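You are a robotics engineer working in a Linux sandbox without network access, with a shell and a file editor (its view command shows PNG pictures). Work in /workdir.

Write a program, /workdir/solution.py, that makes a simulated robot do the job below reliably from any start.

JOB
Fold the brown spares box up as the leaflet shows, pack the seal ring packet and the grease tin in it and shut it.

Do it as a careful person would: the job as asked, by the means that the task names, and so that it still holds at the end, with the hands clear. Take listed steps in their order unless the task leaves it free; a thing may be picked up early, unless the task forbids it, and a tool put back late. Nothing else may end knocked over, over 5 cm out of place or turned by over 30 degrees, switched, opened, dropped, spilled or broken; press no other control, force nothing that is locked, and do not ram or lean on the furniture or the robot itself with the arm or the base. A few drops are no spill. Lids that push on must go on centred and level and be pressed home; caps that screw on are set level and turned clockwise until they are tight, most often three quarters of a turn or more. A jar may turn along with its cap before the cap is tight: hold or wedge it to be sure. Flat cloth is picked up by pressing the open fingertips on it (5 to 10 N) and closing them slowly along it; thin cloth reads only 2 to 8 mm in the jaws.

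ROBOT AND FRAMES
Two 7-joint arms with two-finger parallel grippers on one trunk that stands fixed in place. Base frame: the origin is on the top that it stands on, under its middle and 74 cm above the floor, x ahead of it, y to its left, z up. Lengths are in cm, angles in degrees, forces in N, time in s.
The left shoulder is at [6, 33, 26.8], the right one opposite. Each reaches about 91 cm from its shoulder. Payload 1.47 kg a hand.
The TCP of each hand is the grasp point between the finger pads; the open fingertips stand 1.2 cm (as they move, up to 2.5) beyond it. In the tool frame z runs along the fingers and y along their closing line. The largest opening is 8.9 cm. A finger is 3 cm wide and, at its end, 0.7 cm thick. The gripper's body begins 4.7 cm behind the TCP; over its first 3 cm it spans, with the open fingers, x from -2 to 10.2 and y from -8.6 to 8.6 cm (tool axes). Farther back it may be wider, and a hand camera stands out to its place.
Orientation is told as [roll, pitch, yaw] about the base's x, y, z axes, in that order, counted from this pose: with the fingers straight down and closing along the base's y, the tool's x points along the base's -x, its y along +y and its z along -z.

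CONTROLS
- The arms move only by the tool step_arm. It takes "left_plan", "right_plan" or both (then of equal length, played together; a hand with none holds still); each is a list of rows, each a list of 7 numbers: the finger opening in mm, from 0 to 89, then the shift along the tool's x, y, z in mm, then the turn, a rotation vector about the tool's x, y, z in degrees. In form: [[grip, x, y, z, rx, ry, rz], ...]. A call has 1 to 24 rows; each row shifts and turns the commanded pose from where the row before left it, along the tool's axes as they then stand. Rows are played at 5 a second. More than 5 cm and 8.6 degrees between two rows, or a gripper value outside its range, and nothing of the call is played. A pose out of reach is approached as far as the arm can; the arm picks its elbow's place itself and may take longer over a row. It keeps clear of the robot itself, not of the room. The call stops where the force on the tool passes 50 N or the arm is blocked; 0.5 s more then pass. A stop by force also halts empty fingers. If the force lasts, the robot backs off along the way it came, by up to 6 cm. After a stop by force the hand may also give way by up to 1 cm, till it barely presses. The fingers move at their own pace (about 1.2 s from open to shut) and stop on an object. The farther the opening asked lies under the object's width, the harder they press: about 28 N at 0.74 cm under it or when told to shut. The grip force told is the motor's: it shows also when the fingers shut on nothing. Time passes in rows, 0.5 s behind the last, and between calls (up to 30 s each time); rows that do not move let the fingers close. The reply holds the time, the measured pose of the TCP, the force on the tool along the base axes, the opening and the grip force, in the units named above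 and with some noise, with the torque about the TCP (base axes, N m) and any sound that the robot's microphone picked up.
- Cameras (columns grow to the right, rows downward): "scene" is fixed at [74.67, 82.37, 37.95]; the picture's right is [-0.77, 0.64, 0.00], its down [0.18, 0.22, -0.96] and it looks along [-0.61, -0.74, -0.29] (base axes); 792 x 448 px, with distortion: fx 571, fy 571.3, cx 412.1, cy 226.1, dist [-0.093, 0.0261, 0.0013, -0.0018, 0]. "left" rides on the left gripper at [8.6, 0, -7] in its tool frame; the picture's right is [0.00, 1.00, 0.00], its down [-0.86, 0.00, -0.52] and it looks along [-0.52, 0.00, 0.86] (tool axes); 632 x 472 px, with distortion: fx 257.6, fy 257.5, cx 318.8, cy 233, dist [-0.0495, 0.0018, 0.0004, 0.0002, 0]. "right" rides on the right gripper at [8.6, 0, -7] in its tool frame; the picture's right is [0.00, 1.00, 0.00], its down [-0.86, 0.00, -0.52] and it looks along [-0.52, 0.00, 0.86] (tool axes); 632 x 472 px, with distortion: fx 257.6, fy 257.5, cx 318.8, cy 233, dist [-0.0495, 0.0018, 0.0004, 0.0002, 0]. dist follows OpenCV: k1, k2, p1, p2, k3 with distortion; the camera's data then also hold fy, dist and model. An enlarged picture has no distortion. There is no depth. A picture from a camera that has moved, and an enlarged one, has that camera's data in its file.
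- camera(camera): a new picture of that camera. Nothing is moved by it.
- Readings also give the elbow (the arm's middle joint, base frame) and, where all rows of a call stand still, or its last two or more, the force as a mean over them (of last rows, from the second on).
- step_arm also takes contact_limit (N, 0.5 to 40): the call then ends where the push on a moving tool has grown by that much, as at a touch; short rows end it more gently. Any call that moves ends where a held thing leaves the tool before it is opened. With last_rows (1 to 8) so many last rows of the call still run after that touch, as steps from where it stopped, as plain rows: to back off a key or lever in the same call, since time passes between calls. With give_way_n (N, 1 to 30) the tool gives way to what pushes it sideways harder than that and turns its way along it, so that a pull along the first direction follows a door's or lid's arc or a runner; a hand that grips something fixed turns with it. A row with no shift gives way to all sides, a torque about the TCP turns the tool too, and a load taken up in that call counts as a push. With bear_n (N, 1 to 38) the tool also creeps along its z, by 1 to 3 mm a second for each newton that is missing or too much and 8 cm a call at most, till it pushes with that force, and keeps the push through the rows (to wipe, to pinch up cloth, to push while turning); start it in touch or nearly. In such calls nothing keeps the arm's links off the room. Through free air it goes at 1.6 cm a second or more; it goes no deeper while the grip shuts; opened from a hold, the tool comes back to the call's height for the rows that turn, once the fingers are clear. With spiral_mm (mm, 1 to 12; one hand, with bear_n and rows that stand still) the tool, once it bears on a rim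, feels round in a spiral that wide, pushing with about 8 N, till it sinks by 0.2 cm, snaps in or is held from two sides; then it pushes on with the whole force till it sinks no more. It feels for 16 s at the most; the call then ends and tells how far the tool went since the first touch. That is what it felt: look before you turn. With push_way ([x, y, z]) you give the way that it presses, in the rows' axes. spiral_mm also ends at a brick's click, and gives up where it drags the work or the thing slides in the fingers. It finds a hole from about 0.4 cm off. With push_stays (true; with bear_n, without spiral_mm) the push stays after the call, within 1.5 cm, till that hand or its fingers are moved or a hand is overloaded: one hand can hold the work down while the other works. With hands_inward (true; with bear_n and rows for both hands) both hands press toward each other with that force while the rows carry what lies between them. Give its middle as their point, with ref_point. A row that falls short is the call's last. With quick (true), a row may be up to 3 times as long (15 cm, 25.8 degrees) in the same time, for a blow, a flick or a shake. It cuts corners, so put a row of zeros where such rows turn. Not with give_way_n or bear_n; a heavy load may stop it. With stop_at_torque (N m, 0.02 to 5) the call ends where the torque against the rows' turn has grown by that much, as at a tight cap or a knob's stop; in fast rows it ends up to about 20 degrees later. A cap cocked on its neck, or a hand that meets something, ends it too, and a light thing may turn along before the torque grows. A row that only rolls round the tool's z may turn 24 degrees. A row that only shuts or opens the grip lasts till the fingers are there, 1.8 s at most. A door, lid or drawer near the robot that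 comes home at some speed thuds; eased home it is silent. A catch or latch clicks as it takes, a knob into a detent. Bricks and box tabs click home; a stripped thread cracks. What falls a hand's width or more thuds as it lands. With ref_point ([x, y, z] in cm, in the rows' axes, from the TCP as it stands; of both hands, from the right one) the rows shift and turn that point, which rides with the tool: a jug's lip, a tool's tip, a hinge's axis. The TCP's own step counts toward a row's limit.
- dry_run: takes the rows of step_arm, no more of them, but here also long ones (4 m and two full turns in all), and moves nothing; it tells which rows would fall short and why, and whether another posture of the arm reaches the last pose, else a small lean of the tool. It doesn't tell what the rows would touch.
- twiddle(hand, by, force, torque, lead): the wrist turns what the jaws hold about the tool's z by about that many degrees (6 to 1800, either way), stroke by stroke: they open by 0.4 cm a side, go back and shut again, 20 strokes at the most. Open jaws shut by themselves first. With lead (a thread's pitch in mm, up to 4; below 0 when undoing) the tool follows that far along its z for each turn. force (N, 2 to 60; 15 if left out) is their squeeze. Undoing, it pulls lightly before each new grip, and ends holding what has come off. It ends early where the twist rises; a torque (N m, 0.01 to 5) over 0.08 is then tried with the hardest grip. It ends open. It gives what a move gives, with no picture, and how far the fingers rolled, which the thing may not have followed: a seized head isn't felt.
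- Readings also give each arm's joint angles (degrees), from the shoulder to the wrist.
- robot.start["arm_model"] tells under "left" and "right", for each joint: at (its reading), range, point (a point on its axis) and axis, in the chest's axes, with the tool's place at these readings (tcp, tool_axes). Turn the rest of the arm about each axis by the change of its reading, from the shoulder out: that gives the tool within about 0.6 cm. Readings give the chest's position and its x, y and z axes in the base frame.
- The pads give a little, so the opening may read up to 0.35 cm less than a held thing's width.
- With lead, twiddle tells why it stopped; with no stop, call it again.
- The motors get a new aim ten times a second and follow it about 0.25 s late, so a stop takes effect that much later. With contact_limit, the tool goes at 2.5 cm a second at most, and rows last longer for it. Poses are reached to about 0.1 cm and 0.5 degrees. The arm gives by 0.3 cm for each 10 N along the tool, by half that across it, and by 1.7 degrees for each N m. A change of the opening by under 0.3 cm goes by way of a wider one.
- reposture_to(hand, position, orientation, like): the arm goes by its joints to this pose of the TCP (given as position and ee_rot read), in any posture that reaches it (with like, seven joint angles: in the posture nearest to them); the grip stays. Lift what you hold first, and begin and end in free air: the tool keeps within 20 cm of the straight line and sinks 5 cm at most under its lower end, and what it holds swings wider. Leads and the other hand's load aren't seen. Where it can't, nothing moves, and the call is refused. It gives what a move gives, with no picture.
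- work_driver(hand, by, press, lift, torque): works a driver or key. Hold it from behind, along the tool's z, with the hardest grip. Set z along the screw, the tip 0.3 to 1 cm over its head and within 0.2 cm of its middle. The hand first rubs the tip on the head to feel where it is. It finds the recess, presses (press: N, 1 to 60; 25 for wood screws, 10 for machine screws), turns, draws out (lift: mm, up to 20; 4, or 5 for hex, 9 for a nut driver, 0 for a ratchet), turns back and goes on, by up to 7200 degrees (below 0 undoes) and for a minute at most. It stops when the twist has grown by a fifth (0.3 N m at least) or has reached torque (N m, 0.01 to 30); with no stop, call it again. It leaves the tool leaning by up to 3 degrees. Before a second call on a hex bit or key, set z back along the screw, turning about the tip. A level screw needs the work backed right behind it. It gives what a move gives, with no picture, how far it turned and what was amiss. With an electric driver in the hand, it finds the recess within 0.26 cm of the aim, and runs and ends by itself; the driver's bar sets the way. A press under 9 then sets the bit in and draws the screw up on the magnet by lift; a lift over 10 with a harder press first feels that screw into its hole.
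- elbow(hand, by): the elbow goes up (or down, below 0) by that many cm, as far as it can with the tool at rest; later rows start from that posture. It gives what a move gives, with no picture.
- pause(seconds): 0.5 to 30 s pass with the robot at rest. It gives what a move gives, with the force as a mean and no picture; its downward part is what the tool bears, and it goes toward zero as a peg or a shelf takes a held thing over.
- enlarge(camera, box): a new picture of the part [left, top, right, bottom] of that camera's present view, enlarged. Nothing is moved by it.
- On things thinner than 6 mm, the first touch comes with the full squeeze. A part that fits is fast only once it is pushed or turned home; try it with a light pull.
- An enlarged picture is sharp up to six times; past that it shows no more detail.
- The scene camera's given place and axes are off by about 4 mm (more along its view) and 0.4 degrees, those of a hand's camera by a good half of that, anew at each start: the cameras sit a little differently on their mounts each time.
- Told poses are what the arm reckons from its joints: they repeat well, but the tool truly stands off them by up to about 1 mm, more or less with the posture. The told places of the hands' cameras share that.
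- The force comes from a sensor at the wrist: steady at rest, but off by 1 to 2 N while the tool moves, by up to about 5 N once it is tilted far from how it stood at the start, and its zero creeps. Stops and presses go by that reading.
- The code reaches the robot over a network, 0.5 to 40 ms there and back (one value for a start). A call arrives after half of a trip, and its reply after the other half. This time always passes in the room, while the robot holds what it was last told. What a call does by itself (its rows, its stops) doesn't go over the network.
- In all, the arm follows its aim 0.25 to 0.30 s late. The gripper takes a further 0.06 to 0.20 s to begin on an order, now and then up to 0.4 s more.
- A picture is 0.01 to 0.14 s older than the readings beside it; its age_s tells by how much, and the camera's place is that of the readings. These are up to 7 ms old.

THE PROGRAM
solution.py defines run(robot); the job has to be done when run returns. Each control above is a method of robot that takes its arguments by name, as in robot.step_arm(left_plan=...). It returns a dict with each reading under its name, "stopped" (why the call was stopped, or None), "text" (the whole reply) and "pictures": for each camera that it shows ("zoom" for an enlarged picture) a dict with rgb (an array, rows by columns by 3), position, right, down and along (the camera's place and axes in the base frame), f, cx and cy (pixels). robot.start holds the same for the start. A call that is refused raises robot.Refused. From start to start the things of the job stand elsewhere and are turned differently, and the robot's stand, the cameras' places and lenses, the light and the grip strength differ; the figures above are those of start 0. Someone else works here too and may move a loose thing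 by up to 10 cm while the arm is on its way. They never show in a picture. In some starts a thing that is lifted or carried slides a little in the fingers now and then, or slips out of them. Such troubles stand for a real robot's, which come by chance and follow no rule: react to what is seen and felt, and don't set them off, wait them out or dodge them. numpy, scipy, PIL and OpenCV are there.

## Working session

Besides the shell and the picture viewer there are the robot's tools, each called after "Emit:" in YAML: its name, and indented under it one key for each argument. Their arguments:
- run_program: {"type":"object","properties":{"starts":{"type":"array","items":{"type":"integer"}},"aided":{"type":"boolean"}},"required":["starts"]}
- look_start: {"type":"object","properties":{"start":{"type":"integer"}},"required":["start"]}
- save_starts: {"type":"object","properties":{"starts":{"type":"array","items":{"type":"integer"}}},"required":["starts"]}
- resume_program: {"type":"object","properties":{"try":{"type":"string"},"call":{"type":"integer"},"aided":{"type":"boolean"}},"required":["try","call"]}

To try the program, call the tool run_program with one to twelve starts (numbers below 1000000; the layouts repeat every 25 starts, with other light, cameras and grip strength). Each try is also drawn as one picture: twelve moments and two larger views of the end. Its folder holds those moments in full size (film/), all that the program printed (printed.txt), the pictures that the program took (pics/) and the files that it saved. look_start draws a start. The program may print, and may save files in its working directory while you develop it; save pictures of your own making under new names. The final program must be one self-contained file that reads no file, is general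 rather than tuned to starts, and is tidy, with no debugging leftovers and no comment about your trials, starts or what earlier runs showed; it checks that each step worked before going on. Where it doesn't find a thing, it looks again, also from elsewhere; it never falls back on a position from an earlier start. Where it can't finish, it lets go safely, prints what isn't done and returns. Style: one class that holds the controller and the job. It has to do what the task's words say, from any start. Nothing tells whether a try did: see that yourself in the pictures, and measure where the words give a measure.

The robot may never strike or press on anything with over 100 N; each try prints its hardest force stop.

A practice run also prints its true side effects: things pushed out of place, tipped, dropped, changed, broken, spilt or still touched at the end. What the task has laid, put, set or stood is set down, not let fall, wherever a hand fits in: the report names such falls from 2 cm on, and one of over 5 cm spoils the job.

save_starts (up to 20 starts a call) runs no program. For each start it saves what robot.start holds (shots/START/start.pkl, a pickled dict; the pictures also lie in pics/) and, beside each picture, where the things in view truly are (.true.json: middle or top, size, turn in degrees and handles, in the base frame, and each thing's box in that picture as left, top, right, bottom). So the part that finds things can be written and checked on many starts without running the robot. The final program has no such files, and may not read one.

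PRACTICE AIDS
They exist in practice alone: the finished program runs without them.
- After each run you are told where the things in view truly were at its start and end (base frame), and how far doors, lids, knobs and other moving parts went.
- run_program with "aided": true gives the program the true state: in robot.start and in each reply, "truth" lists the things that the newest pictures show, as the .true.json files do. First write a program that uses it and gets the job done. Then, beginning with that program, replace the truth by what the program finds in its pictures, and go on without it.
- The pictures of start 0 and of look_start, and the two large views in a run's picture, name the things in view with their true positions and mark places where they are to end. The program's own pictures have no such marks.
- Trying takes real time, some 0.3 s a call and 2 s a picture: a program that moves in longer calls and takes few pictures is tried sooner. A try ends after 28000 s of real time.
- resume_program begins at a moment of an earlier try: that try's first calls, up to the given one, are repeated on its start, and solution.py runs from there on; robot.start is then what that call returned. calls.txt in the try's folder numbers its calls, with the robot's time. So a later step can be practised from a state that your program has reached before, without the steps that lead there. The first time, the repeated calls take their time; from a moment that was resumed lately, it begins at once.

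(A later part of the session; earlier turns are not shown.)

```bash
cd /workdir; cat src/a_geo.py src/b_arm.py src/c_mov.py
```

```text
"""Folds the spares box from its flat blank, packs the packet and the tin in it and shuts it.

Lengths are in cm, angles in degrees, forces in N and finger openings in mm. All handwork is written in the box frame:
its origin is the middle of the box's base, u runs across it away from the robot and v toward the lid.
"""
import re
from collections import Counter, namedtuple
from contextlib import suppress
from functools import partial
from itertools import chain, product
from types import SimpleNamespace

import cv2
import numpy as np
from scipy import ndimage
from scipy.spatial import KDTree
from scipy.spatial.transform import Rotation

Pose = namedtuple('Pose', 'p R g')                          # TCP, tool axes, finger opening
Panel = namedtuple('Panel', 'parent out hinge outline')     # the crease lies `hinge` from the origin along `out`
Way = namedtuple('Way', 'style path key', defaults=[None])  # one way to play a role; only equal keys go together
Part = namedtuple('Part', 'hand style path key posture room cost balls')  # a way as one arm would go it
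Step = namedtuple('Step', 'label done action creases item', defaults=[(), None])

HANDS = ('left', 'right')
OTHER = {'left': 'right', 'right': 'left'}
X, Y, Z = np.eye(3)
DOWN = np.diag([-1., 1., -1.])

# Balls that cover the right arm at zero readings, from its foot: (link, x, y, z, radius). The left is its mirror image.
LINK_BALLS = np.array([
    (0, 0, 0, 5, 5), (0, 0, 0, 10, 4.8), (0, 0, 0, 15, 4.8), (0, 0, 0, 21, 4.8), (0, 0, 0, 26.8, 6.8), (0, 0, 5, 26.8, 5),
    (1, 0, 10.5, 26.8, 5.3), (1, 0, 10.5, 33, 4.8), (1, 0, 10, 39, 5), (1, 0, 5, 39, 4.5), (1, 0, 0, 39.5, 5),
    (1, 0, 0, 46, 4.5), (2, 0, 0, 51, 6.5), (2, 5.25, 0, 56, 7), (2, 5.25, -4.5, 56, 6.6), (3, 5.25, -9, 56, 7),
    (3, 1.5, -9, 60.5, 6.6), (3, -2.5, -8.5, 65, 6.8), (3, -2.5, -4, 65, 6.3), (3, -2.5, 0, 66, 6.6),
    (3, -2.5, 0, 72, 6.2), (4, -2.5, -1, 77, 4), (4, -2.5, -6, 83, 3.3), (4, -2.5, -6, 90.4, 4),
    (5, -2.5, 2, 90.4, 4.5), (5, -6, 3, 90.4, 4.2), (5, -10.1, 0, 89, 4.8), (5, -10.1, 0, 95, 4.3),
    (5, -10.1, 0, 100, 4.3)])
# Balls that cover a hand, in its tool frame: (x, y, z, radius, share of the opening that adds to y).
HAND_BALLS = np.array([
    (0, 2.2, -10, 3.6, 0), (0, -2.2, -10, 3.6, 0), (-3.8, 0, -10, 2.8, 0), (9.2, 0, -8, 2.9, 0), (6.5, 0, -12, 2, 0),
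    (0, 3.3, -5.5, 2, .4), (0, -3.3, -5.5, 2, -.4), (0, .3, -2, 1.5, .5), (0, -.3, -2, 1.5, -.5),
    (0, 0, .3, 1.2, .5), (0, 0, .3, 1.2, -.5)])
LINKS, RADII = LINK_BALLS[:, 0].astype(int), np.r_[LINK_BALLS[:, 4], HAND_BALLS[:, 3]]
BERTHS = RADII + np.pad((3.6, 3.3, 3, 2.2), (0, len(RADII) - 4))  # the arms give their columns a wide berth
COLUMN, MOVING, UPPER_ARM, WRIST, HAND = slice(5), slice(5, None), slice(12), slice(22, 29), slice(29, None)
# The pole between the arms: (x, y, z, radius).
POLE_BALLS = np.array([(0, 0, 2, 4.9), (5.3, 0, 10, 3), (1.5, 0, 9, 3.5), (-3, 0, 10, 3), (-7, 0, 10, 3.5)]
                      + [(.2 - .268 * z, 0, 11.4 + z, 2.4) for z in range(3, 75, 3)])
FLANGE, POLE_FOOT, ROOM_BEHIND, ELBOW_RESERVE = 6.3, 3.6, 27, np.array([0, 0, 0, 8, 0, 0, 0])
AMPLE, ENOUGH = 3., 1.  # room around the arms

# Maps of the table: cell size, the place of the first cell, and the place of every cell.
CELL, CORNER = .5, np.array([-40., -80.])
GRID = CORNER + CELL * np.stack(np.mgrid[:220, :320], -1)
LEVELS = np.arange(48, dtype='f')


def band(v0, v1, half0, half1):
    return np.array([(-half0, v0), (half0, v0), (half1, v1), (-half1, v1)], float)


def ring(radius, count):
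    angles = np.linspace(0, 2 * np.pi, count, endpoint=False)
    return radius * np.c_[np.cos(angles), np.sin(angles)]


def blank_panels():
    """The panels of the flat blank, each after its parent. The base and the back wall seesaw on the table."""
    ear = np.array([(9.43, 9.3), (14.2, 9.3), (14.2, 13.35), (13.2, 15.3), (9.43, 15.3)])
    wall = np.array([(9.15, -9.4), (14.36, -9.4), (14.36, 9.4), (9.15, 9.4)])
    wing = np.array([(8.65, 15.65), (10.65, 16.5), (11.85, 18), (13.1, 20.9), (13.1, 30.8), (8.65, 32.55)])
    panels = {'base': Panel(None, -Y, -9.65, band(-9.65, 9.65, 9.15, 9.15)),
              'front wall': Panel('base', -Y, 9.65, band(-9.65, -14.95, 9.28, 9.28)),
              'wall top': Panel('front wall', -Y, 14.95, band(-14.95, -15.65, 9.28, 8.85)),
              'inner wall': Panel('wall top', -Y, 15.65, band(-15.65, -20.8, 8.85, 8.53)),
              'back wall': Panel(None, Y, 9.65, band(9.65, 15, 9.1, 9.1)),
              'lid': Panel('back wall', Y, 15, band(15, 33.3, 8.68, 8.68)),
              'flap': Panel('lid', Y, 33.3, band(33.3, 37.7, 8.1, 6.95))}
    for side, s in (('far', 1), ('near', -1)):
        panels[f'{side} side'] = Panel('base', s * X, 9.15, wall * (s, 1))
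        panels[f'{side} front ear'] = Panel(f'{side} side', -Y, 9.3, ear * (s, -1))
        panels[f'{side} back ear'] = Panel(f'{side} side', Y, 9.3, ear * (s, 1))
        panels[f'{side} wing'] = Panel('lid', s * X, 8.65, wing * (s, 1))
    return panels


def points_on(outline):
    """The corners of an outline and points 1 cm apart within it."""
    low, high = outline.min(0), outline.max(0)
    inner = [p for p in product(*map(np.arange, low + .1, high)) if cv2.pointPolygonTest(outline.astype('f'), p, 0) > 0]
    return np.r_[outline, inner]


PANELS = blank_panels()
WIDTH = {name: (panel.outline @ panel.out[:2]).max() - panel.hinge for name, panel in PANELS.items()}
SAMPLES = {name: points_on(panel.outline) for name, panel in PANELS.items()}
SIDES, WINGS = ('far side', 'near side'), ('far wing', 'near wing')
FRONT_EARS, BACK_EARS = ('near front ear', 'far front ear'), ('far back ear', 'near back ear')
FRONT, SEESAW = ('front wall', 'wall top', 'inner wall'), ('base', 'back wall')
BACK_CREASE = np.array([0, 9.65, .15])
CARD, RIM = .3, 5.5
SET_SHARE = .58  # of a bend, this much stays when the card springs back
ITEMS = {'seal ring packet': band(-2.6, 2.6, 4.25, 4.25), 'grease tin': ring(2.55, 16)}
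ITEM_HEIGHT, ITEM_WIDTH = 1.8, 51
LEAFLET, LEAFLET_SLOPE = band(0, 20, 21, 21), 1.33


def cos(degrees):
    return np.cos(np.radians(degrees))


def sin(degrees):
    return np.sin(np.radians(degrees))


def heading(vector):
    return np.degrees(np.arctan2(vector[1], vector[0]))


def length(vectors):
    return np.linalg.norm(vectors, axis=-1)


def turn(axis, degrees):
    return cv2.Rodrigues(np.radians(degrees) * np.asarray(axis, float))[0]


def at_height(points, z):
    return np.concatenate([points, np.broadcast_to(z, points.shape[:-1])[..., None]], -1)


def slab(outline, height):
    return np.r_[at_height(outline, 0), at_height(outline, height)]


def placed(points, place):
    """Plane points as they lie at a place (x, y, turn), or at each of many places."""
    x, y, angle = np.asarray(place, float).T[..., None]
    u, v = points.T[:2]
    return np.stack([x + u * cos(angle) - v * sin(angle), y + u * sin(angle) + v * cos(angle)], -1)


def panel_frames(angles):
    """For each panel, the turn and shift from the flat blank to the folded box."""
    frames = {None: (np.eye(3), np.zeros(3))}
    for name, panel in PANELS.items():
        (R, t), crease = frames[panel.parent], panel.out * panel.hinge + Z * CARD / 2
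        fold = turn((panel.out[1], -panel.out[0], 0), angles[name])
        frames[name] = R @ fold, t + R @ (crease - fold @ crease)
    return frames


def tip_length(opening):
    """How far the fingertips stand beyond the TCP."""
    return np.sqrt(30.25 - (opening / 20 - .8935) ** 2) - 3.004


def tool(tips, yaw, lean=(0, 0), opening=0, leading=0 * X):
    """The pose with the fingertips at `tips`, the camera toward `yaw` and the wrist leaning toward +u and +v.

    With `leading`, `tips` is the narrow side of the fingertips that faces that way, not their middle."""
    R = turn((-lean[1], lean[0], 0), 1) @ turn(Z, yaw + 180) @ DOWN
    return Pose(tips - R @ (1.5 * np.sign(R[:, 0] @ leading), 0, tip_length(opening)), R, opening)


def standing(pose):
    """The pose raised so that the lowest corner of the fingertips is where their middle was."""
    return shifted(pose, Z * (1.5 * abs(pose.R[2, 0]) + .65 * abs(pose.R[2, 1])))


def shifted(pose, by):
    return pose._replace(p=pose.p + by)


def pusher(name, style, r, z, inward=0):
    """Shut fingers whose narrow side faces a panel's crease from `r` outside it; style: (place along it, yaw, lean)."""
    (along, yaw, lean), out = style, PANELS[name].out
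    across = abs(np.cross(out, Z))
    tips = out * (PANELS[name].hinge + r) + across * along + Z * z
    return tool(tips, heading(out) + yaw, across * lean - out * inward, leading=-out)


def pusher_styles(name):
    places = (26, 28.5, 23.5) if name in WINGS else (0, 4, -4, 7.5, -7.5)
    return [(along, yaw, lean) for lean in (0, 15, -15) for along in places for yaw in (0, 180)]


def bending(name, style, radius, angle):
    """The poses in which a corner of the fingertips bends an upright panel on to `angle`."""
    return [pusher(name, style, radius * cos(a) - .15 * sin(a), radius * sin(a) + .15) for a in np.linspace(90, angle, 7)]


def between(a, b, count):
    twist = Rotation.from_matrix(a.R.T @ b.R).as_rotvec(degrees=True)
    return [Pose(a.p + (b.p - a.p) * k, a.R @ turn(twist, k), b.g) for k in np.arange(1, count + 1) / count]


def rows_needed(a, b, shift, degrees):
    angle = np.degrees(np.arccos(np.clip(((a.R * b.R).sum() - 1) / 2, -1, 1)))
    return int(np.ceil(max(1, length(b.p - a.p) / shift, angle / degrees)))


def hand_balls(opening):
    return HAND_BALLS[:, :3] + np.multiply.outer(opening, HAND_BALLS[:, 4] / 10)[..., None] * Y


def gap(a, radii_a, b, radii_b):
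    """The least distance between two sets of balls."""
    square = (a * a).sum(-1)[..., :, None] + (b * b).sum(-1)[..., None, :] - 2 * a @ np.swapaxes(b, -1, -2)
    return (np.sqrt(np.maximum(square, 0)) - radii_a[:, None] - radii_b).min((-1, -2))


def cells(points):
    index = np.clip(np.round((points[..., :2] - CORNER) / CELL).astype(int), 0, np.array(GRID.shape[:2]) - 1)
    return index[..., 0], index[..., 1]


def drawn(shape, outlines):
    """A mask of the convex hulls of outlines, which are given as (column, row)."""
    mask = np.zeros(shape, np.uint8)
    for outline in outlines:
        cv2.fillConvexPoly(mask, cv2.convexHull(np.round(outline * 16).astype(np.int32, order='C')), 1, shift=4)
    return mask


def covered(outlines):
    """The map cells under outlines."""
    return drawn(GRID.shape[:2], [((outline[:, :2] - CORNER) / CELL)[:, ::-1] for outline in outlines]) > 0


def rim_of(points):
    """Of points that cover a shape, the two outermost in each strip across it."""
    strips = [points[np.floor(points[:, 1] / 2) == k, :2] for k in np.unique(np.floor(points[:, 1] / 2))]
    return np.concatenate([strip[[strip[:, 0].argmin(), strip[:, 0].argmax()]] for strip in strips])


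def distance_to(occupied):
    return ndimage.distance_transform_edt(~occupied) * CELL


def white_of(log):
    """A hand camera's colour cast, from its gripper's white body and the blue table, in a picture's logarithm."""
    white = np.median(log[-6:, 250:380], axis=(0, 1))
    red, green, blue = cv2.split(log - white)
    table = (red - blue)[(abs(red - blue + .35) < .18) & (green > -1.2)]
    return white + (X - Z) * (.35 * (np.median(table) + .33) if table.size > .05 * red.size else 0)


def project(view, points):
    local = (points - view.position) @ view.axes.T - view.mount
    return local[..., :2] / np.maximum(local[..., 2:], 1) * view.focus + view.centre


def silhouette(view, solids):
    return drawn(view.seen.shape, [project(view, solid) for solid in solids])


def from_above(views, kind, z):
    """A map of where `kind` is (above 0) and is not (below 0) seen at the height z."""
    maps = [cv2.remap(view.evidence[kind], project(view, at_height(GRID, z)).astype('f'), None, cv2.INTER_LINEAR)
            for view in views]
    return np.clip(sum(maps), -1, 1)


def support(views, kind, solids):
    """How many more pixels speak for than against `kind` being where the solids are."""
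    masks = [silhouette(view, solids) for view in views]
    return sum(cv2.mean(view.evidence[kind], mask)[0] * cv2.countNonZero(mask) for view, mask in zip(views, masks))


def best_match(evidence, outlines, surround, turns):
    """The share of agreeing cells, and the place, where a map best shows the outlines with nothing in their surround."""
    half, best = int(length(np.concatenate(outlines + surround)).max() / CELL) + 1, (-1, None)
    for angle in turns:
        inner, outer = (drawn((2 * half + 1,) * 2, [placed(o, (0, 0, angle))[:, ::-1] / CELL + half for o in shapes])
                        for shapes in (outlines, outlines + surround))
        score = cv2.filter2D(evidence.astype('f'), -1, (2. * inner - outer) / outer.sum(), borderType=cv2.BORDER_CONSTANT)
        if score.max() > best[0]:
            best = score.max(), np.r_[GRID.reshape(-1, 2)[score.argmax()], angle]
    return best


def climb(score, values, steps, halvings):
    """Raises score(values) by ever smaller steps along one value at a time."""
    best = score(values)
    for scale in .5 ** np.arange(halvings + 1):
        before = None
        while before != best:
            before = best
            for step, sign in product(np.diag(steps), (scale, -scale)):
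                while (tried := score(values + step * sign)) > best:
                    best, values = tried, values + step * sign
    return values



def distance_field(height):
    """For each level and map cell, the distance to what stands on a map of heights."""
    flat = np.array([cv2.distanceTransform((height <= z).astype('u1'), cv2.DIST_L2, 0) for z in LEVELS])
    flat = np.minimum(flat * CELL, 99) ** 2
    return np.sqrt([(flat[:k + 1] + LEVELS[k::-1, None, None] ** 2).min(0) for k in range(len(LEVELS))])


def free_around(field, points):
    return field[(np.clip(np.round(points[..., 2]).astype(int), 0, len(LEVELS) - 1), *cells(points))]


def arm_model(start, hand):
    """An arm's joints in the base frame, and its balls as they lie at the model's readings."""
    model = {key: np.array(value) for key, value in start['arm_model'][hand].items()}
    chest, axes = np.array(start['chest position']), np.array(start['chest axes'])
    arm = SimpleNamespace(at=model['at'], limits=model['range'].T, point=model['point'] @ axes + chest,
                          axis=model['axis'] @ axes / length(model['axis'])[:, None],
                          tcp=model['tcp'] @ axes + chest, R=(model['tool_axes'] @ axes).T)
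    arm.foot = arm.point[0, :2]
    R, t = link_frames(arm, np.zeros((1, 7)))
    centres = LINK_BALLS[:, 1:4] * (1, -np.sign(arm.foot[1]), 1) + np.r_[arm.foot, 0]
    arm.balls = np.einsum('bji,bj->bi', R[0, LINKS], centres - t[0, LINKS])
    return arm


def link_frames(arm, postures):
    """For each posture and link, its turn and shift from the model's readings."""
    angles, skew = (postures - arm.at)[..., None, None], np.cross(np.eye(3), arm.axis[:, None])
    R = np.eye(3) + sin(angles) * skew + (1 - cos(angles)) * (skew @ skew)
    t = arm.point - np.einsum('njab,jb->nja', R, arm.point)
    for j in range(1, 7):
        t[:, j] = t[:, j - 1] + np.einsum('nab,nb->na', R[:, j - 1], t[:, j])
        R[:, j] = R[:, j - 1] @ R[:, j]
    return R, t


def tool_of(arm, frames):
    R, t = frames
    return R[:, 6] @ arm.tcp + t[:, 6], R[:, 6] @ arm.R


def solve(arm, p, R, postures, rounds):
    """The postures nearest to the given ones that bring the tool to p and R, and by how much they miss."""
    for left in range(rounds, -1, -1):
        frames = link_frames(arm, postures)
        tcp, axes = tool_of(arm, frames)
        twist = np.cross(axes, R, axis=-2).sum(-1) / 2
        angle = np.arctan2(length(twist), ((axes * R).sum((1, 2)) - 1) / 2)
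        error = np.c_[(p - tcp) / 30, twist * (angle / (length(twist) + 1e-9))[:, None]]
        if not left:
            return postures, length(error)
        points, pivots = (np.einsum('njab,jb->nja', frames[0], vectors) for vectors in (arm.point, arm.axis))
        rates = np.concatenate([np.cross(pivots, tcp[:, None] - points - frames[1]) / 30, pivots], 2)
        step = rates @ np.linalg.solve(rates.transpose(0, 2, 1) @ rates + 1e-4 * np.eye(6), error[..., None])
        step = np.degrees(step[..., 0])
        postures = np.clip(postures + step / np.maximum(1, abs(step).max(1, keepdims=True) / 25), *arm.limits)


def arm_balls(arm, postures, opening):
    R, t = link_frames(arm, postures)
    tcp, axes = tool_of(arm, (R, t))
    return np.concatenate([np.einsum('nkab,kb->nka', R[:, LINKS], arm.balls) + t[:, LINKS],
                           hand_balls(opening) @ axes.transpose(0, 2, 1) + tcp[:, None]], 1)


def clearance(arm, postures, opening, field, others):
    """Each posture's room: to other balls, to itself (twice), in a field, over the table, behind, to the joints' ends."""
    balls = arm_balls(arm, postures, opening)
    moving, radii, upper = balls[:, MOVING], RADII[MOVING], (balls[:, UPPER_ARM], BERTHS[UPPER_ARM])
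    slack = np.minimum(postures - arm.limits[0], arm.limits[1] - ELBOW_RESERVE - postures)
    return np.c_[gap(moving, radii, others[:, :3], others[:, 3]),
                 gap(balls[:, WRIST], RADII[WRIST], *upper) - 2,
                 gap(balls[:, HAND], RADII[HAND], *upper),
                 (free_around(field, moving) - radii).min(1),
                 (moving[..., 2] - radii)[:, :-4].min(1) + 1,
                 (moving[..., 0] - radii).min(1) + ROOM_BEHIND,
                 slack.min(1) / 4 - .5]


def distinct(groups, postures, merit, most):
    """The indices of the best few postures of each group that differ clearly from one another."""
    chosen = []
    for group in np.unique(groups):
        left = np.flatnonzero(groups == group)
        for _ in range(most):
            if len(left):
                chosen.append(left[merit[left].argmax()])
                left = left[abs(postures[left] - postures[chosen[-1]]).max(1) > 18]
    return np.array(chosen, int)


class BoxPacker:
    """The controller and the job."""

    def __init__(self, robot):
        self.robot, self.reading = robot, robot.start
        self.random = np.random.default_rng(0)
        self.arm = {hand: arm_model(robot.start, hand) for hand in HANDS}
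        self.aim = {hand: self.measured(hand) for hand in HANDS}
        self.zero = {hand: np.zeros(3) for hand in HANDS}   # the force read in free air
        self.mount = {hand: np.zeros(3) for hand in HANDS}  # how far a camera sits off its told place
        self.white = {}                                     # each camera's colour cast
        self.place, self.mirror = np.zeros(3), 1            # of the box: x, y, turn; -1 if the lid lies to the right
        self.angle = dict.fromkeys(PANELS, 0.)
        self.creased = set()                                # the panels whose creases have been set
        self.squared = self.locked = self.carrying = False
        self.clicks = 0
        self.items, self.packed = dict.fromkeys(ITEMS), set()
        self.leaflet = None
        self.table = np.ones(GRID.shape[:2], bool)
        self.unknown = self.table.copy()                    # where something tall may stand
        self.room = self.airspace = None
        self.tried = []                                     # where the hands have begun the present step so far

    # ---- Frames and readings ----

    def frame(self, place):
        return turn(Z, place[2]) * (self.mirror, 1, 1), np.r_[place[:2], 0]

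    def world(self, pose):
        axes, origin = self.frame(self.place)
        return Pose(axes @ pose.p + origin, axes @ pose.R * (1, self.mirror, 1), pose.g)

    def local(self, pose):
        axes, origin = self.frame(self.place)
        return Pose((pose.p - origin) @ axes, axes.T @ pose.R * (1, self.mirror, 1), pose.g)

    def measured(self, hand):
        R = Rotation.from_euler('xyz', self.reading[f'{hand}_ee_rot'], degrees=True).as_matrix() @ DOWN
        return Pose(np.array(self.reading[f'{hand}_position']), R, np.clip(10 * self.reading[f'{hand}_opening'], 0, 89))

    def here(self, hand):
        return self.local(self.aim[hand])

    def force(self, hand):
        return (self.reading[f'{hand}_contact_force'] - self.zero[hand]) @ self.frame(self.place)[0]

    def posture(self, hand):
        return np.array([self.reading[f'{hand}_joint angles']])

    def body(self, hand, posture=None, radii=BERTHS):
        """An arm's balls: (x, y, z, radius)."""
        posture = self.posture(hand) if posture is None else posture
        return np.c_[arm_balls(self.arm[hand], posture, self.aim[hand].g)[0], radii]

    def take_bearings(self):
        """Counts further moves from where the hands really are."""
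        self.aim = {hand: self.measured(hand)._replace(g=self.aim[hand].g) for hand in HANDS}

    # ---- Moving ----

    def play(self, rows, **options):
        """Plays up to 24 rows of poses in the base frame. Returns why the call was stopped, or None."""
        plans = {f'{hand}_plan': [] for hand in rows[0]}
        for row in rows:
            for hand, pose in row.items():
                before, self.aim[hand] = self.aim[hand], pose
                twist = Rotation.from_matrix(before.R.T @ pose.R).as_rotvec(degrees=True)
                plans[f'{hand}_plan'].append(np.r_[pose.g, 10 * (pose.p - before.p) @ before.R, twist].tolist())
        self.reading = self.robot.step_arm(**plans, **options)
        self.clicks += sum(line.count('click') for line in self.reading['text'].splitlines() if 'heard' in line)
        if self.reading['stopped']:
            self.take_bearings()
        return self.reading['stopped']

    def move(self, paths, pace=4.5, **options):
        """Moves the hands in step through their poses, `pace` cm a row. Returns whether a touch ended the move."""
        rows = [self.aim]
        for k in range(max(map(len, paths.values()))):
            legs = {hand: (rows[-1][hand], self.world(path[min(k, len(path) - 1)])) for hand, path in paths.items()}
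            count = max(rows_needed(*leg, pace, 8) for leg in legs.values())
            rows += [dict(zip(legs, poses)) for poses in zip(*(between(*leg, count) for leg in legs.values()))]
        for first in range(1, len(rows), 24):
            stop = self.play(rows[first:first + 24], **options)
            if stop and 'held thing' in stop and not self.carrying:
                rest = rows[min(first + int(re.search(r'\d+', stop)[0]), len(rows) - 1):]
                return self.move({hand: [self.local(row[hand]) for row in rest] for hand in paths}, pace, **options)
            if stop and 'contact_limit' in options and 'held thing' not in stop:
                return True
            if stop:
                raise RuntimeError(stop)
            if any(length(self.measured(hand).p - self.aim[hand].p) > 1 + length(self.force(hand)) / 10 for hand in paths):
                raise RuntimeError('an arm fell short')
        return False

    def grip(self, hand, opening):
        """Opens or shuts the fingers and returns the opening that they reach."""
        self.move({hand: [self.here(hand)._replace(g=opening)]})
        return self.measured(hand).g

    def wait(self, seconds):
        self.reading = self.robot.pause(seconds=seconds)

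    def descend(self, parts, step):
        """Feels the way down to just above the first poses. Returns whether it was clear; if not, it looks again."""
        self.take_bearings()
        touched = self.move({part.hand: [shifted(part.path[0], Z * .6)] for part in parts}, contact_limit=6)
        self.take_bearings()
        self.zero = {hand: np.array(self.reading[f'{hand}_contact_force']) for hand in HANDS}
        if touched:
            self.inspect(step.creases)
        return not touched

    def nudge(self, ways, newtons, stiffness, most):
        """Steps hands along their ways till they push with this force, or have gone `most`. Returns how far they went."""
        went = 0
        for _ in range(6):
            missing = newtons + np.mean([self.force(hand) @ way for hand, way in ways.items()])
            if abs(missing) < 1 or went >= most:
                break
            step = min(missing / stiffness, most - went)
            self.move({hand: [shifted(self.here(hand), way * step)] for hand, way in ways.items()}, .3)
            went += step
        return went

    def press(self, hand, pose, newtons):
        """Sets the fingertips down at a pose and presses straight down there."""
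        self.move({hand: [shifted(pose, Z * -.1)]}, .3)
        for _ in range(5):
            excess = self.force(hand) - Z * newtons
            if abs(excess).max() < 1.8:
                break
            if self.here(hand).p[2] < pose.p[2] - 1.2:
                raise RuntimeError('there is nothing firm under the fingers')
            self.move({hand: [shifted(self.here(hand), excess * (.02, .02, .025))]}, .3)

    def retreat(self):
        """Lets go of what is pinched and lifts the hands into free air, as far as they will go."""
        self.carrying = False
        self.map_room()
        for _ in range(2):
            self.take_bearings()
            with suppress(RuntimeError, self.robot.Refused):
                for hand in HANDS:
                    if self.measured(hand).g > self.aim[hand].g + 1.5:
                        self.grip(hand, min(89, self.measured(hand).g + 22))
                tops = {hand: self.local(self.hover(self.aim[hand])) for hand in HANDS}
                if any(tops[hand].p[2] > self.aim[hand].p[2] + .5 for hand in HANDS):
                    self.move({hand: [tops[hand]] for hand in HANDS}, 2)
                return
```

```bash
cd /workdir; cat src/d_plan.py src/f_fold.py
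```

```text
    # ---- Planning ----

    def heights(self, without):
        """A map of the heights of all that stands on the table, but for the box and the named items."""
        feet = np.min([length(GRID - arm.foot) for arm in self.arm.values()], 0)
        items = {name: covered([placed(ITEMS[name], place)]) for name, place in self.items.items() if place is not None}
        doubtful = self.unknown & (feet > 20) & np.all([distance_to(item) > 9 for item in items.values()], 0)
        height = np.maximum(34. * doubtful, 1.5 * (feet < FLANGE))
        for name in items.keys() - set(without):
            height[items[name]] = ITEM_HEIGHT + 1
        if self.leaflet is not None:
            board = covered([placed(LEAFLET, self.leaflet)])
            height[board] = .5 + LEAFLET_SLOPE * (GRID[board] - self.leaflet[:2]) @ turn(Z, self.leaflet[2])[:2, 1]
            if sin(self.leaflet[2]) < 0:  # the leaflet stands ahead of the robot, so a wall may be behind it
                height[GRID[..., 0] > GRID[self.table][:, 0].max() - 2] = len(LEVELS)
        return height

    def box_points(self, changed=()):
        """Points all over the box as it is folded now, or with some creases changed."""
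        frames = panel_frames({**self.angle, **dict(changed)})
        return np.concatenate([at_height(SAMPLES[name], CARD) @ frames[name][0].T + frames[name][1] for name in PANELS])

    def raised_points(self, creases=()):
        """Points all over the card that stands off the table, now or while the named creases are folded on."""
        points = np.concatenate([self.box_points({name: max(angle, self.angle[name]) for name in creases})
                                 for angle in (20, 55, 90, 130)[:4 if creases else 1]])
        return np.unique(np.r_[points[points[:, 2] > 3 * CARD].round(1), [0 * Z]], axis=0)

    def posts(self):
        """Where the robot stands on the table: (x, y, radius). Flat card slips under these, raised card doesn't."""
        return np.array([(0, 0, POLE_FOOT)] + [(*arm.foot, FLANGE) for arm in self.arm.values()])

    def off_posts(self, points):
        return np.min([length(points[..., :2] - (x, y)) - radius for x, y, radius in self.posts()], 0)

    def map_room(self, without=()):
        """Maps what a working hand has to keep off (room) and what a travelling one has to (airspace)."""
        height, (axes, origin) = self.heights(without), self.frame(self.place)
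        self.room = distance_field(height)
        rocked = [zip(SEESAW, angles) for angles in ((40, 0), (0, 20), (0, 45)) if 'back wall' in self.creased]
        box = np.concatenate([self.box_points(changed) for changed in [(), *rocked]]) @ axes.T + origin
        np.maximum.at(height, cells(box), box[:, 2] + 1)
        self.airspace = distance_field(np.maximum(height, RIM + 1))

    def hover(self, pose):
        """The lowest pose straight above the given one from which the hand is free to travel."""
        balls = hand_balls(pose.g) @ pose.R.T + pose.p + LEVELS[:, None, None] * Z
        free = (free_around(self.airspace, balls) - RADII[HAND]).min(1) > 2.7
        return shifted(pose, Z * free.argmax())

    def candidates(self, hand, ways, seeds=36):
        """The best few postures in which an arm can follow each way, with their room and their balls on the way."""
        arm, fixed = self.arm[hand], np.r_[POLE_BALLS, self.body(OTHER[hand])[COLUMN]]
        paths = [[self.world(pose) for pose in way.path] for way in ways]
        stages = list(zip(*([self.hover(path[0]), *path, self.hover(path[-1])] for path in paths)))
        which = np.repeat(range(len(ways)), seeds)
        q = self.random.uniform(*arm.limits * .8, (len(which), 7))
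        q[::seeds] = self.posture(hand)
        room, track = np.full(len(q), AMPLE), np.zeros((len(q), 0, 8))
        tries = [sum(rows_needed(path[0], pose, 1, 8) == 1 for who, pose in self.tried if who == hand) for path in paths]
        reluctance = .5 * (np.arange(len(ways)) / len(ways) + tries)
        for k, stage in enumerate(stages):
            legs = list(zip(stages[max(0, k - 1)], stage))
            count = max(rows_needed(*leg, 5, 20) for leg in legs)
            for poses in zip(*(between(*leg, count) for leg in legs)):
                p, R, opening = (np.array(values)[which] for values in zip(*poses))
                before, (q, miss) = q, solve(arm, p, R, q, 3 if k else 22)
                room = np.min([room, clearance(arm, q, opening, self.room if k else self.airspace, fixed).min(1),
                               6 - 2000 * miss, 12 - abs(q - before).max(1) / 4 * bool(k)], 0)
            track = np.concatenate([track, np.c_[q, opening][:, None]], 1)
            cost = abs(track[:, 0, :7] - self.posture(hand)).sum(1) / 1000 + reluctance[which]
            keep = distinct(which, q, room - cost, 6 if k == len(stages) - 1 else 14)
            which, q, room, track, cost = (values[keep[room[keep] > -1]] for values in (which, q, room, track, cost))
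        balls = np.stack([arm_balls(arm, stage[:, :7], stage[:, 7]) for stage in track.transpose(1, 0, 2)], 1)
        return [Part(hand, *ways[which[i]], track[i, :1, :7], room[i], cost[i], balls[i]) for i in range(len(q))]

    def plan(self, roles):
        """Shares out two roles among the hands. Returns the least room on the way and a part for each role."""
        pairs = [(a, b) for hand in HANDS if all(roles) for a, b in
                 product(self.candidates(hand, roles[0]), self.candidates(OTHER[hand], roles[1]))
                 if a.key == b.key]
        best, result = -9, (-9, None)
        for a, b in sorted(pairs, key=lambda pair: sum(part.cost for part in pair) - min(part.room for part in pair)):
            if min(a.room, b.room) - a.cost - b.cost <= best:
                break
            stages = np.arange(max(len(a.balls), len(b.balls)) - 1)
            balls_a, balls_b = (part.balls[np.r_[np.minimum(stages, len(part.balls) - 2), -1]] for part in (a, b))
            room = min(a.room, b.room, gap(balls_a, RADII, balls_b, RADII).min() - .5)
            if room - a.cost - b.cost > best:
                best, result = room - a.cost - b.cost, (room, (a, b))
        return result

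    def route(self, hand, start, goal, other, direct):
        """Postures that take an arm from start to goal by straight joint moves while the other one stands at `other`."""
        arm, others = self.arm[hand], np.r_[POLE_BALLS, self.body(OTHER[hand], other)]
        room = partial(clearance, arm, opening=self.aim[hand].g, field=self.airspace, others=others)
        need = np.minimum((6, 3, 3, 2, 2, 2, .5), room(np.r_[start, goal]).min(0) - .3)
        shares = np.linspace(0, 1, 22)[:, None]

        def free(a, b):
            q = (a[:, None] * (1 - shares) + b[:, None] * shares).reshape(-1, 7)
            p = tool_of(arm, link_frames(arm, q))[0].reshape(-1, len(shares), 3)
            straight = length(p - p[:, :1] * (1 - shares) - p[:, -1:] * shares) < 17
            level = p[..., 2] > p[:, [0, -1], 2].min(1, keepdims=True) - 4
            return (straight & level & (room(q) > need).all(1).reshape(level.shape)).all(1)

        if room(goal).min() < -1:
            return None
        if direct and free(start, goal)[0]:
            return [(hand, goal)]
        for spread in 15, 25, 40, 60, 80:
            share = self.random.uniform(0, 1, (1500, 1))
            stops = start * (1 - share) + goal * share + self.random.normal(0, spread, (len(share), 7))
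            p, R = tool_of(arm, link_frames(arm, stops))
            stops = stops[(abs(p - (26, 0, 35)) < (20, 52, 25)).all(1) & (R[:, 2, 2] < 0)]
            stops = stops[(room(stops) > need + 1).all(1)][:80]
            ways = sorted(product(stops[free(start, stops), None], stops[free(stops, goal), None]),
                          key=lambda way: np.sqrt(abs(np.diff([start, *way, goal], axis=0)).max(2)).sum())
            for a, b in ways[:100]:
                if free(a, b)[0]:
                    return [(hand, a), (hand, b), (hand, goal)]
        return None

    def itinerary(self, goals, direct):
        """The joint moves that bring both arms to their goals, one after the other; one may first have to make way."""
        orders = goals, goals[::-1]
        aside = ([(part.hand, part.posture), *order] for order in orders for part in
                 sorted(self.candidates(order[1][0], self.idle()), key=lambda part: part.cost - part.room)[:2])
        for order in chain(orders, aside):
            now, moves = {hand: self.posture(hand) for hand in HANDS}, []
            for hand, goal in order:
                leg = self.route(hand, now[hand], goal, now[OTHER[hand]], direct)
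                if leg is None:
                    break
                now[hand], moves = goal, moves + leg
            else:
                return moves
        return []

    def travel(self, parts, direct):
        """Brings the arms into the parts' postures. Returns whether they got there."""
        if any(abs(self.aim[part.hand].g - part.path[0].g) > 3 for part in parts):
            self.move({part.hand: [self.here(part.hand)._replace(g=part.path[0].g)] for part in parts})
        for hand, posture in self.itinerary([(part.hand, part.posture) for part in parts], direct):
            if abs(self.posture(hand) - posture).max() > 1:
                (p,), (R,) = tool_of(self.arm[hand], link_frames(self.arm[hand], posture))
                orientation = Rotation.from_matrix(R @ DOWN).as_euler('xyz', degrees=True)
                with suppress(self.robot.Refused):
                    self.reading = self.robot.reposture_to(hand=hand, position=p.tolist(), like=posture[0].tolist(),
                                                           orientation=orientation.tolist())
                self.take_bearings()
            if abs(self.posture(hand) - posture).max() > 12:
                return False
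        return all(abs(self.posture(part.hand) - part.posture).max() <= 12 for part in parts)

    def engage(self, roles, parts=None):
        """Brings both hands to hover over the beginnings of their roles, and returns their parts."""
        for attempt in range(6):
            if attempt or parts is None:
                parts = self.plan(roles)[1]
            self.tried += [(part.hand, self.world(part.path[0])) for part in parts or ()]
            if parts and self.travel(sorted(parts, key=lambda part: part.hand, reverse=attempt % 2), attempt < 2):
                return parts
        raise RuntimeError('the arms find no way there')

    def idle(self):
        """The role of a hand that keeps out of the way."""
        return [Way(None, [self.local(tool(np.array([27, y, 32]), yaw, opening=89))])
                for yaw in (180, 0, 90, -90) for y in (32, -32)]

    # ---- Folding ----
    # Each action first yields the ways in which its two roles can be played. It is resumed with the parts chosen, once
    # the hands stand just above their first poses.

    def holders(self, middle, *creases):
        """The role of pressing the box down near a point of its middle line, while these creases are folded."""
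        spots = ((0, 3, 0, 10), (0, 5, 0, 10), (0, 0, 0, 0), (0, 3, 15, 10), (2, 3, 25, 0), (0, 0, 15, 10), (0, 3, 0, 20),
                 (1, 5, 20, 22), (-2, 4, -10, 10))
        poses = [standing(tool(np.array([u, middle + e * v, CARD]), yaw, (lean_u, e * lean_v)))
                 for u, v, lean_u, lean_v in spots for e in (1, -1) for yaw in (e * 90, 0 if u >= 0 else 180)]
        card = self.raised_points(creases)
        return [Way(None, [pose]) for pose in poses if self.over_table(pose) and
                (not creases or gap(hand_balls(0)[:-2] @ pose.R.T + pose.p, RADII[HAND][:-2], card, 0) > .4)]

    def over_table(self, pose):
        tips = self.world(shifted(pose, pose.R[:, 2] * tip_length(pose.g))).p
        return self.table[cells(tips[:2] + ring(2, 4))].all()

    def pinches(self, names, places, leans):
        """Pairs of poses with the open fingers astride a raised panel: as it leans now, and as it stands upright."""
        for name, lean, v, yaw in product(names, leans, places, (90, -90)):
            yield [tool(PANELS[name].out * (PANELS[name].hinge + overhang / 2) + (0, v, 1.3), yaw, (0, lean),
                        32 + 10 * abs(overhang)) for overhang in (WIDTH[name] * cos(self.angle[name]), 0)]

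    def pinch(self, part):
        self.move({part.hand: part.path[:2]}, .6)
        if not 1.2 < self.grip(part.hand, 0) < 8:
            raise RuntimeError('the fingers missed the card')

    def raise_pair(self, names):
        """Squeezes two opposite edges till both creases give, then pushes each panel upright against the other hand."""
        def go(pairs, *path):
            self.move({part.hand: [pusher(name, part.style, *spot) for spot in path] for name, part in pairs}, .4)

        width, flat = WIDTH[names[0]], [name for name in names if self.angle[name] < 15]
        beside, wide = (width * cos(min(map(self.angle.get, names))) + 1, -.1, 6), (width + 2.8, 0, 10)
        stages = beside, *[wide] * bool(flat), (width - .4, 0), (0, 3), (width - .4, .3)
        pairs = list(zip(names, (yield [[Way(style, [pusher(name, style, *spot) for spot in stages], style[0])
                                         for style in pusher_styles(name)] for name in names])))
        go(pairs, beside)
        if flat:
            together = {part.hand: -PANELS[name].out for name, part in pairs}
            radius = beside[0] - self.nudge(together, 28 if len(flat) == 2 else 36, 19, 8 - 2.2 * len(flat))
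            go([pair for pair in pairs if pair[0] in flat], (radius, 1, 4), (radius - .2, width * .46))
            self.wait(2)
            go(pairs, (wide[0], width * .46, wide[2]), wide, (width - .4, 0))
        for name, part in sorted(pairs, key=lambda pair: -self.angle[pair[0]]):
            arc = [(width * cos(a) - np.interp(a, (20, 50, 90), (1.2, .8, -.1)), max(0, width * sin(a) - 1.2))
                   for a in np.linspace(np.clip(self.angle[name], 14, 60), 90, 14)]
            go([(name, part)], *arc, (.15, .1))
        self.wait(5)
        go(pairs, stages[-1])
        self.angle.update({name: 78 if name in self.creased else 50 for name in names})

    def overfold(self, name, angle):
        """Bends a raised panel well past upright, so that it springs back to about upright."""
        radius = WIDTH[name] * .755

        def path(style):
            approach = [pusher(name, style, r, z) for r, z in ((5.5, 1.5), (3, 2), (1.2, radius - .6))]
            return approach + bending(name, style, radius, angle)

        part, holder = yield [[Way(style, path(style)[::3]) for style in pusher_styles(name)],
                              self.holders(24.5 * (name in WINGS), name)]
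        self.press(holder.hand, holder.path[0], 17)
        self.crease(name, angle, part.hand, path(part.style), 6)

    def crease(self, name, angle, hand, path, seconds):
        """Bends a panel along a path to an angle, holds it so that the crease sets, and eases off again."""
        self.move({hand: path}, 1)
        self.wait(seconds)
        self.move({hand: path[:-9:-1]})
        self.angle[name] = SET_SHARE * angle
        self.creased.add(name)

    def fold_ear(self, name, angle):
        """Sweeps an ear round its upright crease into the box."""
        (s, e), wall = np.sign(PANELS[name].outline[0]), self.angle[PANELS[name].parent]
        up, out = np.array([(s * cos(wall), 0, sin(wall)), (s * sin(wall), 0, -cos(wall))])

        def pose(style, a):
            lean, follow, yaw = style
            along, behind = e * cos(a) * Y - sin(a) * out, e * sin(a) * Y + cos(a) * out
            on_ear = tool((s * 9.15, e * 9.3, .15) + 3.2 * up + 4.3 * along, yaw + follow * s * e * a, lean)
            beside = shifted(on_ear, 1.9 * on_ear.R[:, 2] + behind * (abs(behind @ on_ear.R) @ (1.5, .9, 1.9)))
            return shifted(beside, Z * max(0, standing(tool(Z * .7, yaw, lean)).p[2] - beside.p[2]))

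        sweep = np.linspace(self.angle[name] - np.clip(self.angle[name], 0, 17) - 30, angle, 13)
        styles = product(((0, 0), (12 + 4 * s, 0), (8 + 4 * s, 12 * e)), (0, .5), range(0, 360, 45))
        part, holder = yield [[Way(style, [pose(style, a) for a in sweep[::3]]) for style in styles], self.holders(0, name)]
        self.press(holder.hand, holder.path[0], 13)
        self.crease(name, angle, part.hand, [pose(part.style, a) for a in sweep], 3)

    def square_sides(self):
        """Holds each side upright for a while, since folding the ears has made them sag."""
        for part in (yield [[Way(None, [astride] * 2) for astride, _ in self.pinches([name], (0, 3, -3, 6, -6), (0, 10, -10))]
                            for name in SIDES]):
            self.pinch(part)
            self.wait(4)
            self.grip(part.hand, part.path[0].g)
        self.angle.update(dict.fromkeys(SIDES, 78))
        self.squared = True

    def raise_end(self, name, width, part, holder):
        """Turns up an end of the blank: one hand lifts the box a little, and lowers it as the other pushes on the edge."""
        self.pinch(holder)
        grasp = self.here(holder.hand)
        self.move({holder.hand: [shifted(grasp, 2 * Z)], part.hand: part.path[:1]}, 1)
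        self.move({part.hand: [pusher(name, part.style[0], width, .15)]}, .4)
        if self.nudge({part.hand: -PANELS[name].out}, 5.5, 9, 1.6) > 1.5:
            raise RuntimeError('the edge of the card was not felt')
        arc = [pusher(name, part.style[0], width * cos(a) - np.interp(a, (30, 90), (.6, 0)),
                      width * sin(a) + np.interp(a, (0, 25), (.2, -1.4))) for a in range(5, 91, 5)]
        self.move({part.hand: arc, holder.hand: [shifted(grasp, z * Z) for z in np.linspace(1.6, 0, 5)]})

    def roll_front(self):
        """Raises the front wall, rolls it over the ears and pinches the inner wall down against it."""
        def over(style):
            arc = [(a, np.interp(a, (125, 165), (1.9, 4.3))) for a in range(90, 181, 10)]
            return [pusher('front wall', (np.interp(a, (125, 180), (style[0], 0)), *style[1:]), r * cos(a), RIM + r * sin(a))
                    for a, r in arc]

        def astride(yaw, lean, inside, opening, z):
            return standing(tool(np.array([0, inside - 9.8 - opening / 20, z]), yaw, (lean, 0), opening))

        ways = []
        for lean, along, yaw, spun in product((0, 15), (5, -5), (0, 180), (0, 180)):
            style, jaws = (along, yaw, lean), partial(astride, spun, lean)
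            path = [pusher('front wall', style, 12.2, .15), *over(style)[-2:], jaws(4, 0, 5.6), jaws(4, 60, 5.6), jaws(.5, 0, .7)]
            ways.append(Way((style, jaws), path, np.sign(along)))
        grasps = [Way(None, [*poses, tool(np.array([0, 18, CARD]), heading(poses[0].R[:, 0]))], np.sign(poses[0].p[0]))
                  for poses in self.pinches(SIDES, (4, 6, 2), (0, 15))]
        part, holder = yield [ways, [grasp for grasp in grasps if self.over_table(grasp.path[-1])]]
        hand, (style, jaws), (beside, _, on_lid) = part.hand, part.style, holder.path
        if self.angle['front wall'] < 15:
            self.raise_end('front wall', 11.2, part, holder)
            path = over(style)
        else:
            self.pinch(holder)
            edge = (4, 2.5), (.15, 4.1), (.3, 6), (-1, 6)
            path = [pusher('front wall', style, r, z) for r, z in edge] + over(style)[-2:]
        self.angle.update(zip(FRONT, (50, 45, 15)))
        self.move({hand: path}, 1)
        self.grip(holder.hand, beside.g)
        self.move({holder.hand: [beside, shifted(beside, 6 * Z), shifted(on_lid, 7 * Z), shifted(on_lid, Z)]}, 2)
        self.press(holder.hand, on_lid, 15)
        self.move({hand: [jaws(4, opening, 5.6) for opening in range(0, 61, 6)]})
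        self.clicks = 0
        for stage in (3.8, 55, 4.2), (3.6, 47, 3.7), (3.4, 39, 3.2), (3.4, 35, 2), (3, 35, .7), (2, 20, .7), (.5, 0, .7):
            self.move({hand: [jaws(*stage)]}, .4)
            if self.force(hand)[2] > 20:
                raise RuntimeError('an ear is in the way')
        if not 5 < self.grip(hand, 0) < 13:
            raise RuntimeError('the front wall is not doubled up')
        self.wait(2)
        self.angle.update(dict.fromkeys(SIDES + FRONT + FRONT_EARS, 90))

    def lock_front(self):
        """Presses on the rolled wall till both its tabs have clicked into the base."""
        ways = [Way(yaw, [tool(np.array([u, -9.2, 5.9]), yaw) for u in (0, -4, 4)]) for yaw in (0, 180, 90, -90)]
        part, _ = yield [ways, self.idle()]
        for pose in filter(self.over_table, part.path):
            self.move({part.hand: [shifted(pose, Z * .6), pose]}, .5)
            self.nudge({part.hand: -Z}, 15, 30, 1.2)
            self.move({part.hand: [shifted(pose, Z * .6)]}, .5)
            if self.clicks >= 2:
                break
        self.locked = self.clicks > 0

    def swing(self, hand, poses, newtons):
        """Swings the tray or the lid round the back crease, by friction: the fingers keep pushing toward the crease."""
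        depth, path = 0, []
        for pose in poses:
            inward = (BACK_CREASE - pose.p) * (0, 1, 1)
            inward /= length(inward)
            self.move({hand: [shifted(pose, inward * depth)]}, 1)
            depth += self.nudge({hand: inward}, newtons, 30, .6 if path else 2)
            path.append(self.here(hand))
            if depth > 2.8:
                raise RuntimeError('the card does not follow')
        return path

    def raise_back(self):
        """Folds the back wall square to the base, by holding it down and tipping the tray up against it and back."""
        def pose(style, a, depth=0):
            corner = BACK_CREASE + turn(X, -a) @ (0, depth - 19.45, 3.2)
            return tool(corner + Z * max(0, 3 * sin(a - 75)), style[1], (style[0], -15), leading=Y)

        first = self.angle['base'] + self.angle['back wall']
        ways = [Way(style, [pose(style, first, -1.2), pose(style, 45), pose(style, 90), pose(style, 30)])
                for style in product((0, 12, 25), (-90, 90))]
        holders = [Way(None, [standing(tool(np.array([0, 12.4, CARD]), yaw, (lean, 26)))])
                   for lean in (0, 10) for yaw in (90, 45, 135, 0)]
        part, holder = yield [ways, holders]
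        self.press(holder.hand, holder.path[0], 16)
        self.creased -= set(BACK_EARS)  # if they stand in the way, they are folded again
        path = self.swing(part.hand, [pose(part.style, a) for a in np.linspace(first, 90, 13)], 5)
        self.creased |= {'back wall', *BACK_EARS}
        self.wait(2)
        self.move({part.hand: path[::-1]}, 1)
        self.wait(5)
        self.move({part.hand: part.path[:1]}, 1)

    def lay_open(self):
        """Presses the tray and the lid down, till both stay on the table."""
        for part in (yield [self.holders(0), self.holders(24.5)]):
            self.press(part.hand, part.path[0], 6)
        self.wait(6)
        self.angle.update(dict.fromkeys(SEESAW, 0))

    def fold_flap(self, name, angle):
        """Folds the flap to a little short of square: it then bears on the front wall and keeps the lid shut."""
        width = WIDTH[name]
        ways = [Way([style], [pusher(name, style, width + 1, .15), bending(name, style, 3.3, angle)[-1]],
                    np.sign(style[0])) for lean in (0, 15, -15) for style in product((5, -5, 3, -3), (0, 180), [lean])]
        part, holder = yield [ways, [Way(None, poses, np.sign(poses[0].p[0]))
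                                     for poses in self.pinches(WINGS, (24, 22, 20.5), (0, -15))]]
        if self.angle[name] < 25:
            self.raise_end(name, width, part, holder)
        else:
            self.pinch(holder)
        approach = pusher(name, part.style[0], 2, 2)
        self.crease(name, angle, part.hand, [approach] + bending(name, part.style[0], 3.3, angle), 4)

    def shut(self):
        """Swings the lid over while the other hand backs the box, then guides the flap in behind the front wall."""
        def ridge(style, a):
            return pusher('back wall', style, 23.8 * cos(a) + .15, max(0, 23.8 * sin(a) - 2.8))

        def lid(style, a, r):
            return pusher('back wall', style, .15 * sin(a) - r * cos(a), RIM + r * sin(a) + .15 * cos(a))

        def guide(style, v, z):
            return pusher('front wall', style, -9.65 - v, z, inward=-20)

        first = np.clip(self.angle['back wall'] + self.angle['lid'] * .77 - 3, 6, 90)
        styles = [(along, 0, lean) for lean in (0, 12, 28) for along in (0, 3)]
        ways = [Way(style, [shifted(ridge(style, first), Y * 2.5), ridge(style, 90), lid(style, 50, 15.5), lid(style, 8, 6),
                            lid(style, 0, 15)]) for style in styles[:4]]
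        guides = [Way(style, [guide(style, v, z) for v, z in ((-11, 4.3), (-9.9, 4.3), (-9.9, 4.3), (-8, 6.9), (-19, 9))])
                  for style in styles]
        part, backer = yield [ways, guides]
        style = part.style
        self.move({backer.hand: backer.path[:2], part.hand: part.path[:1]})
        self.swing(part.hand, [ridge(style, a) for a in np.arange(first, 32, 5)], 7)
        up = [ridge(style, a) for a in np.linspace(max(first, 40), 90, 7)]
        over = [lid(style, a, np.interp(a, (22, 50), (6, 15.5))) for a in np.linspace(85, 22, 16)]
        self.angle.update({'back wall': 55, 'lid': 30})
        if self.move({part.hand: up + over}, contact_limit=15):
            self.creased -= set(WINGS)
            raise RuntimeError('a wing does not go in')
        self.move({backer.hand: [guide(backer.style, v, z) for v, z in ((-12, 4.3), (-12, 6.9), (-8, 6.9))]}, .6)
        self.move({part.hand: [lid(style, 8, 6)]}, .15)
        self.move({backer.hand: [guide(backer.style, -10, 7), backer.path[-1]]}, 1)
        self.move({part.hand: [lid(style, 1, 6)]}, .15)
        if self.force(part.hand)[2] > 12:
            raise RuntimeError('the lid does not go down')
        self.move({part.hand: [lid(style, 10, 6), lid(style, 7, 15), part.path[-1]]}, .6)
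        self.nudge({part.hand: -Z}, 4, 12, .6)
        self.wait(6)
        self.angle.update({'back wall': 89, 'lid': 91, 'flap': 89})
```

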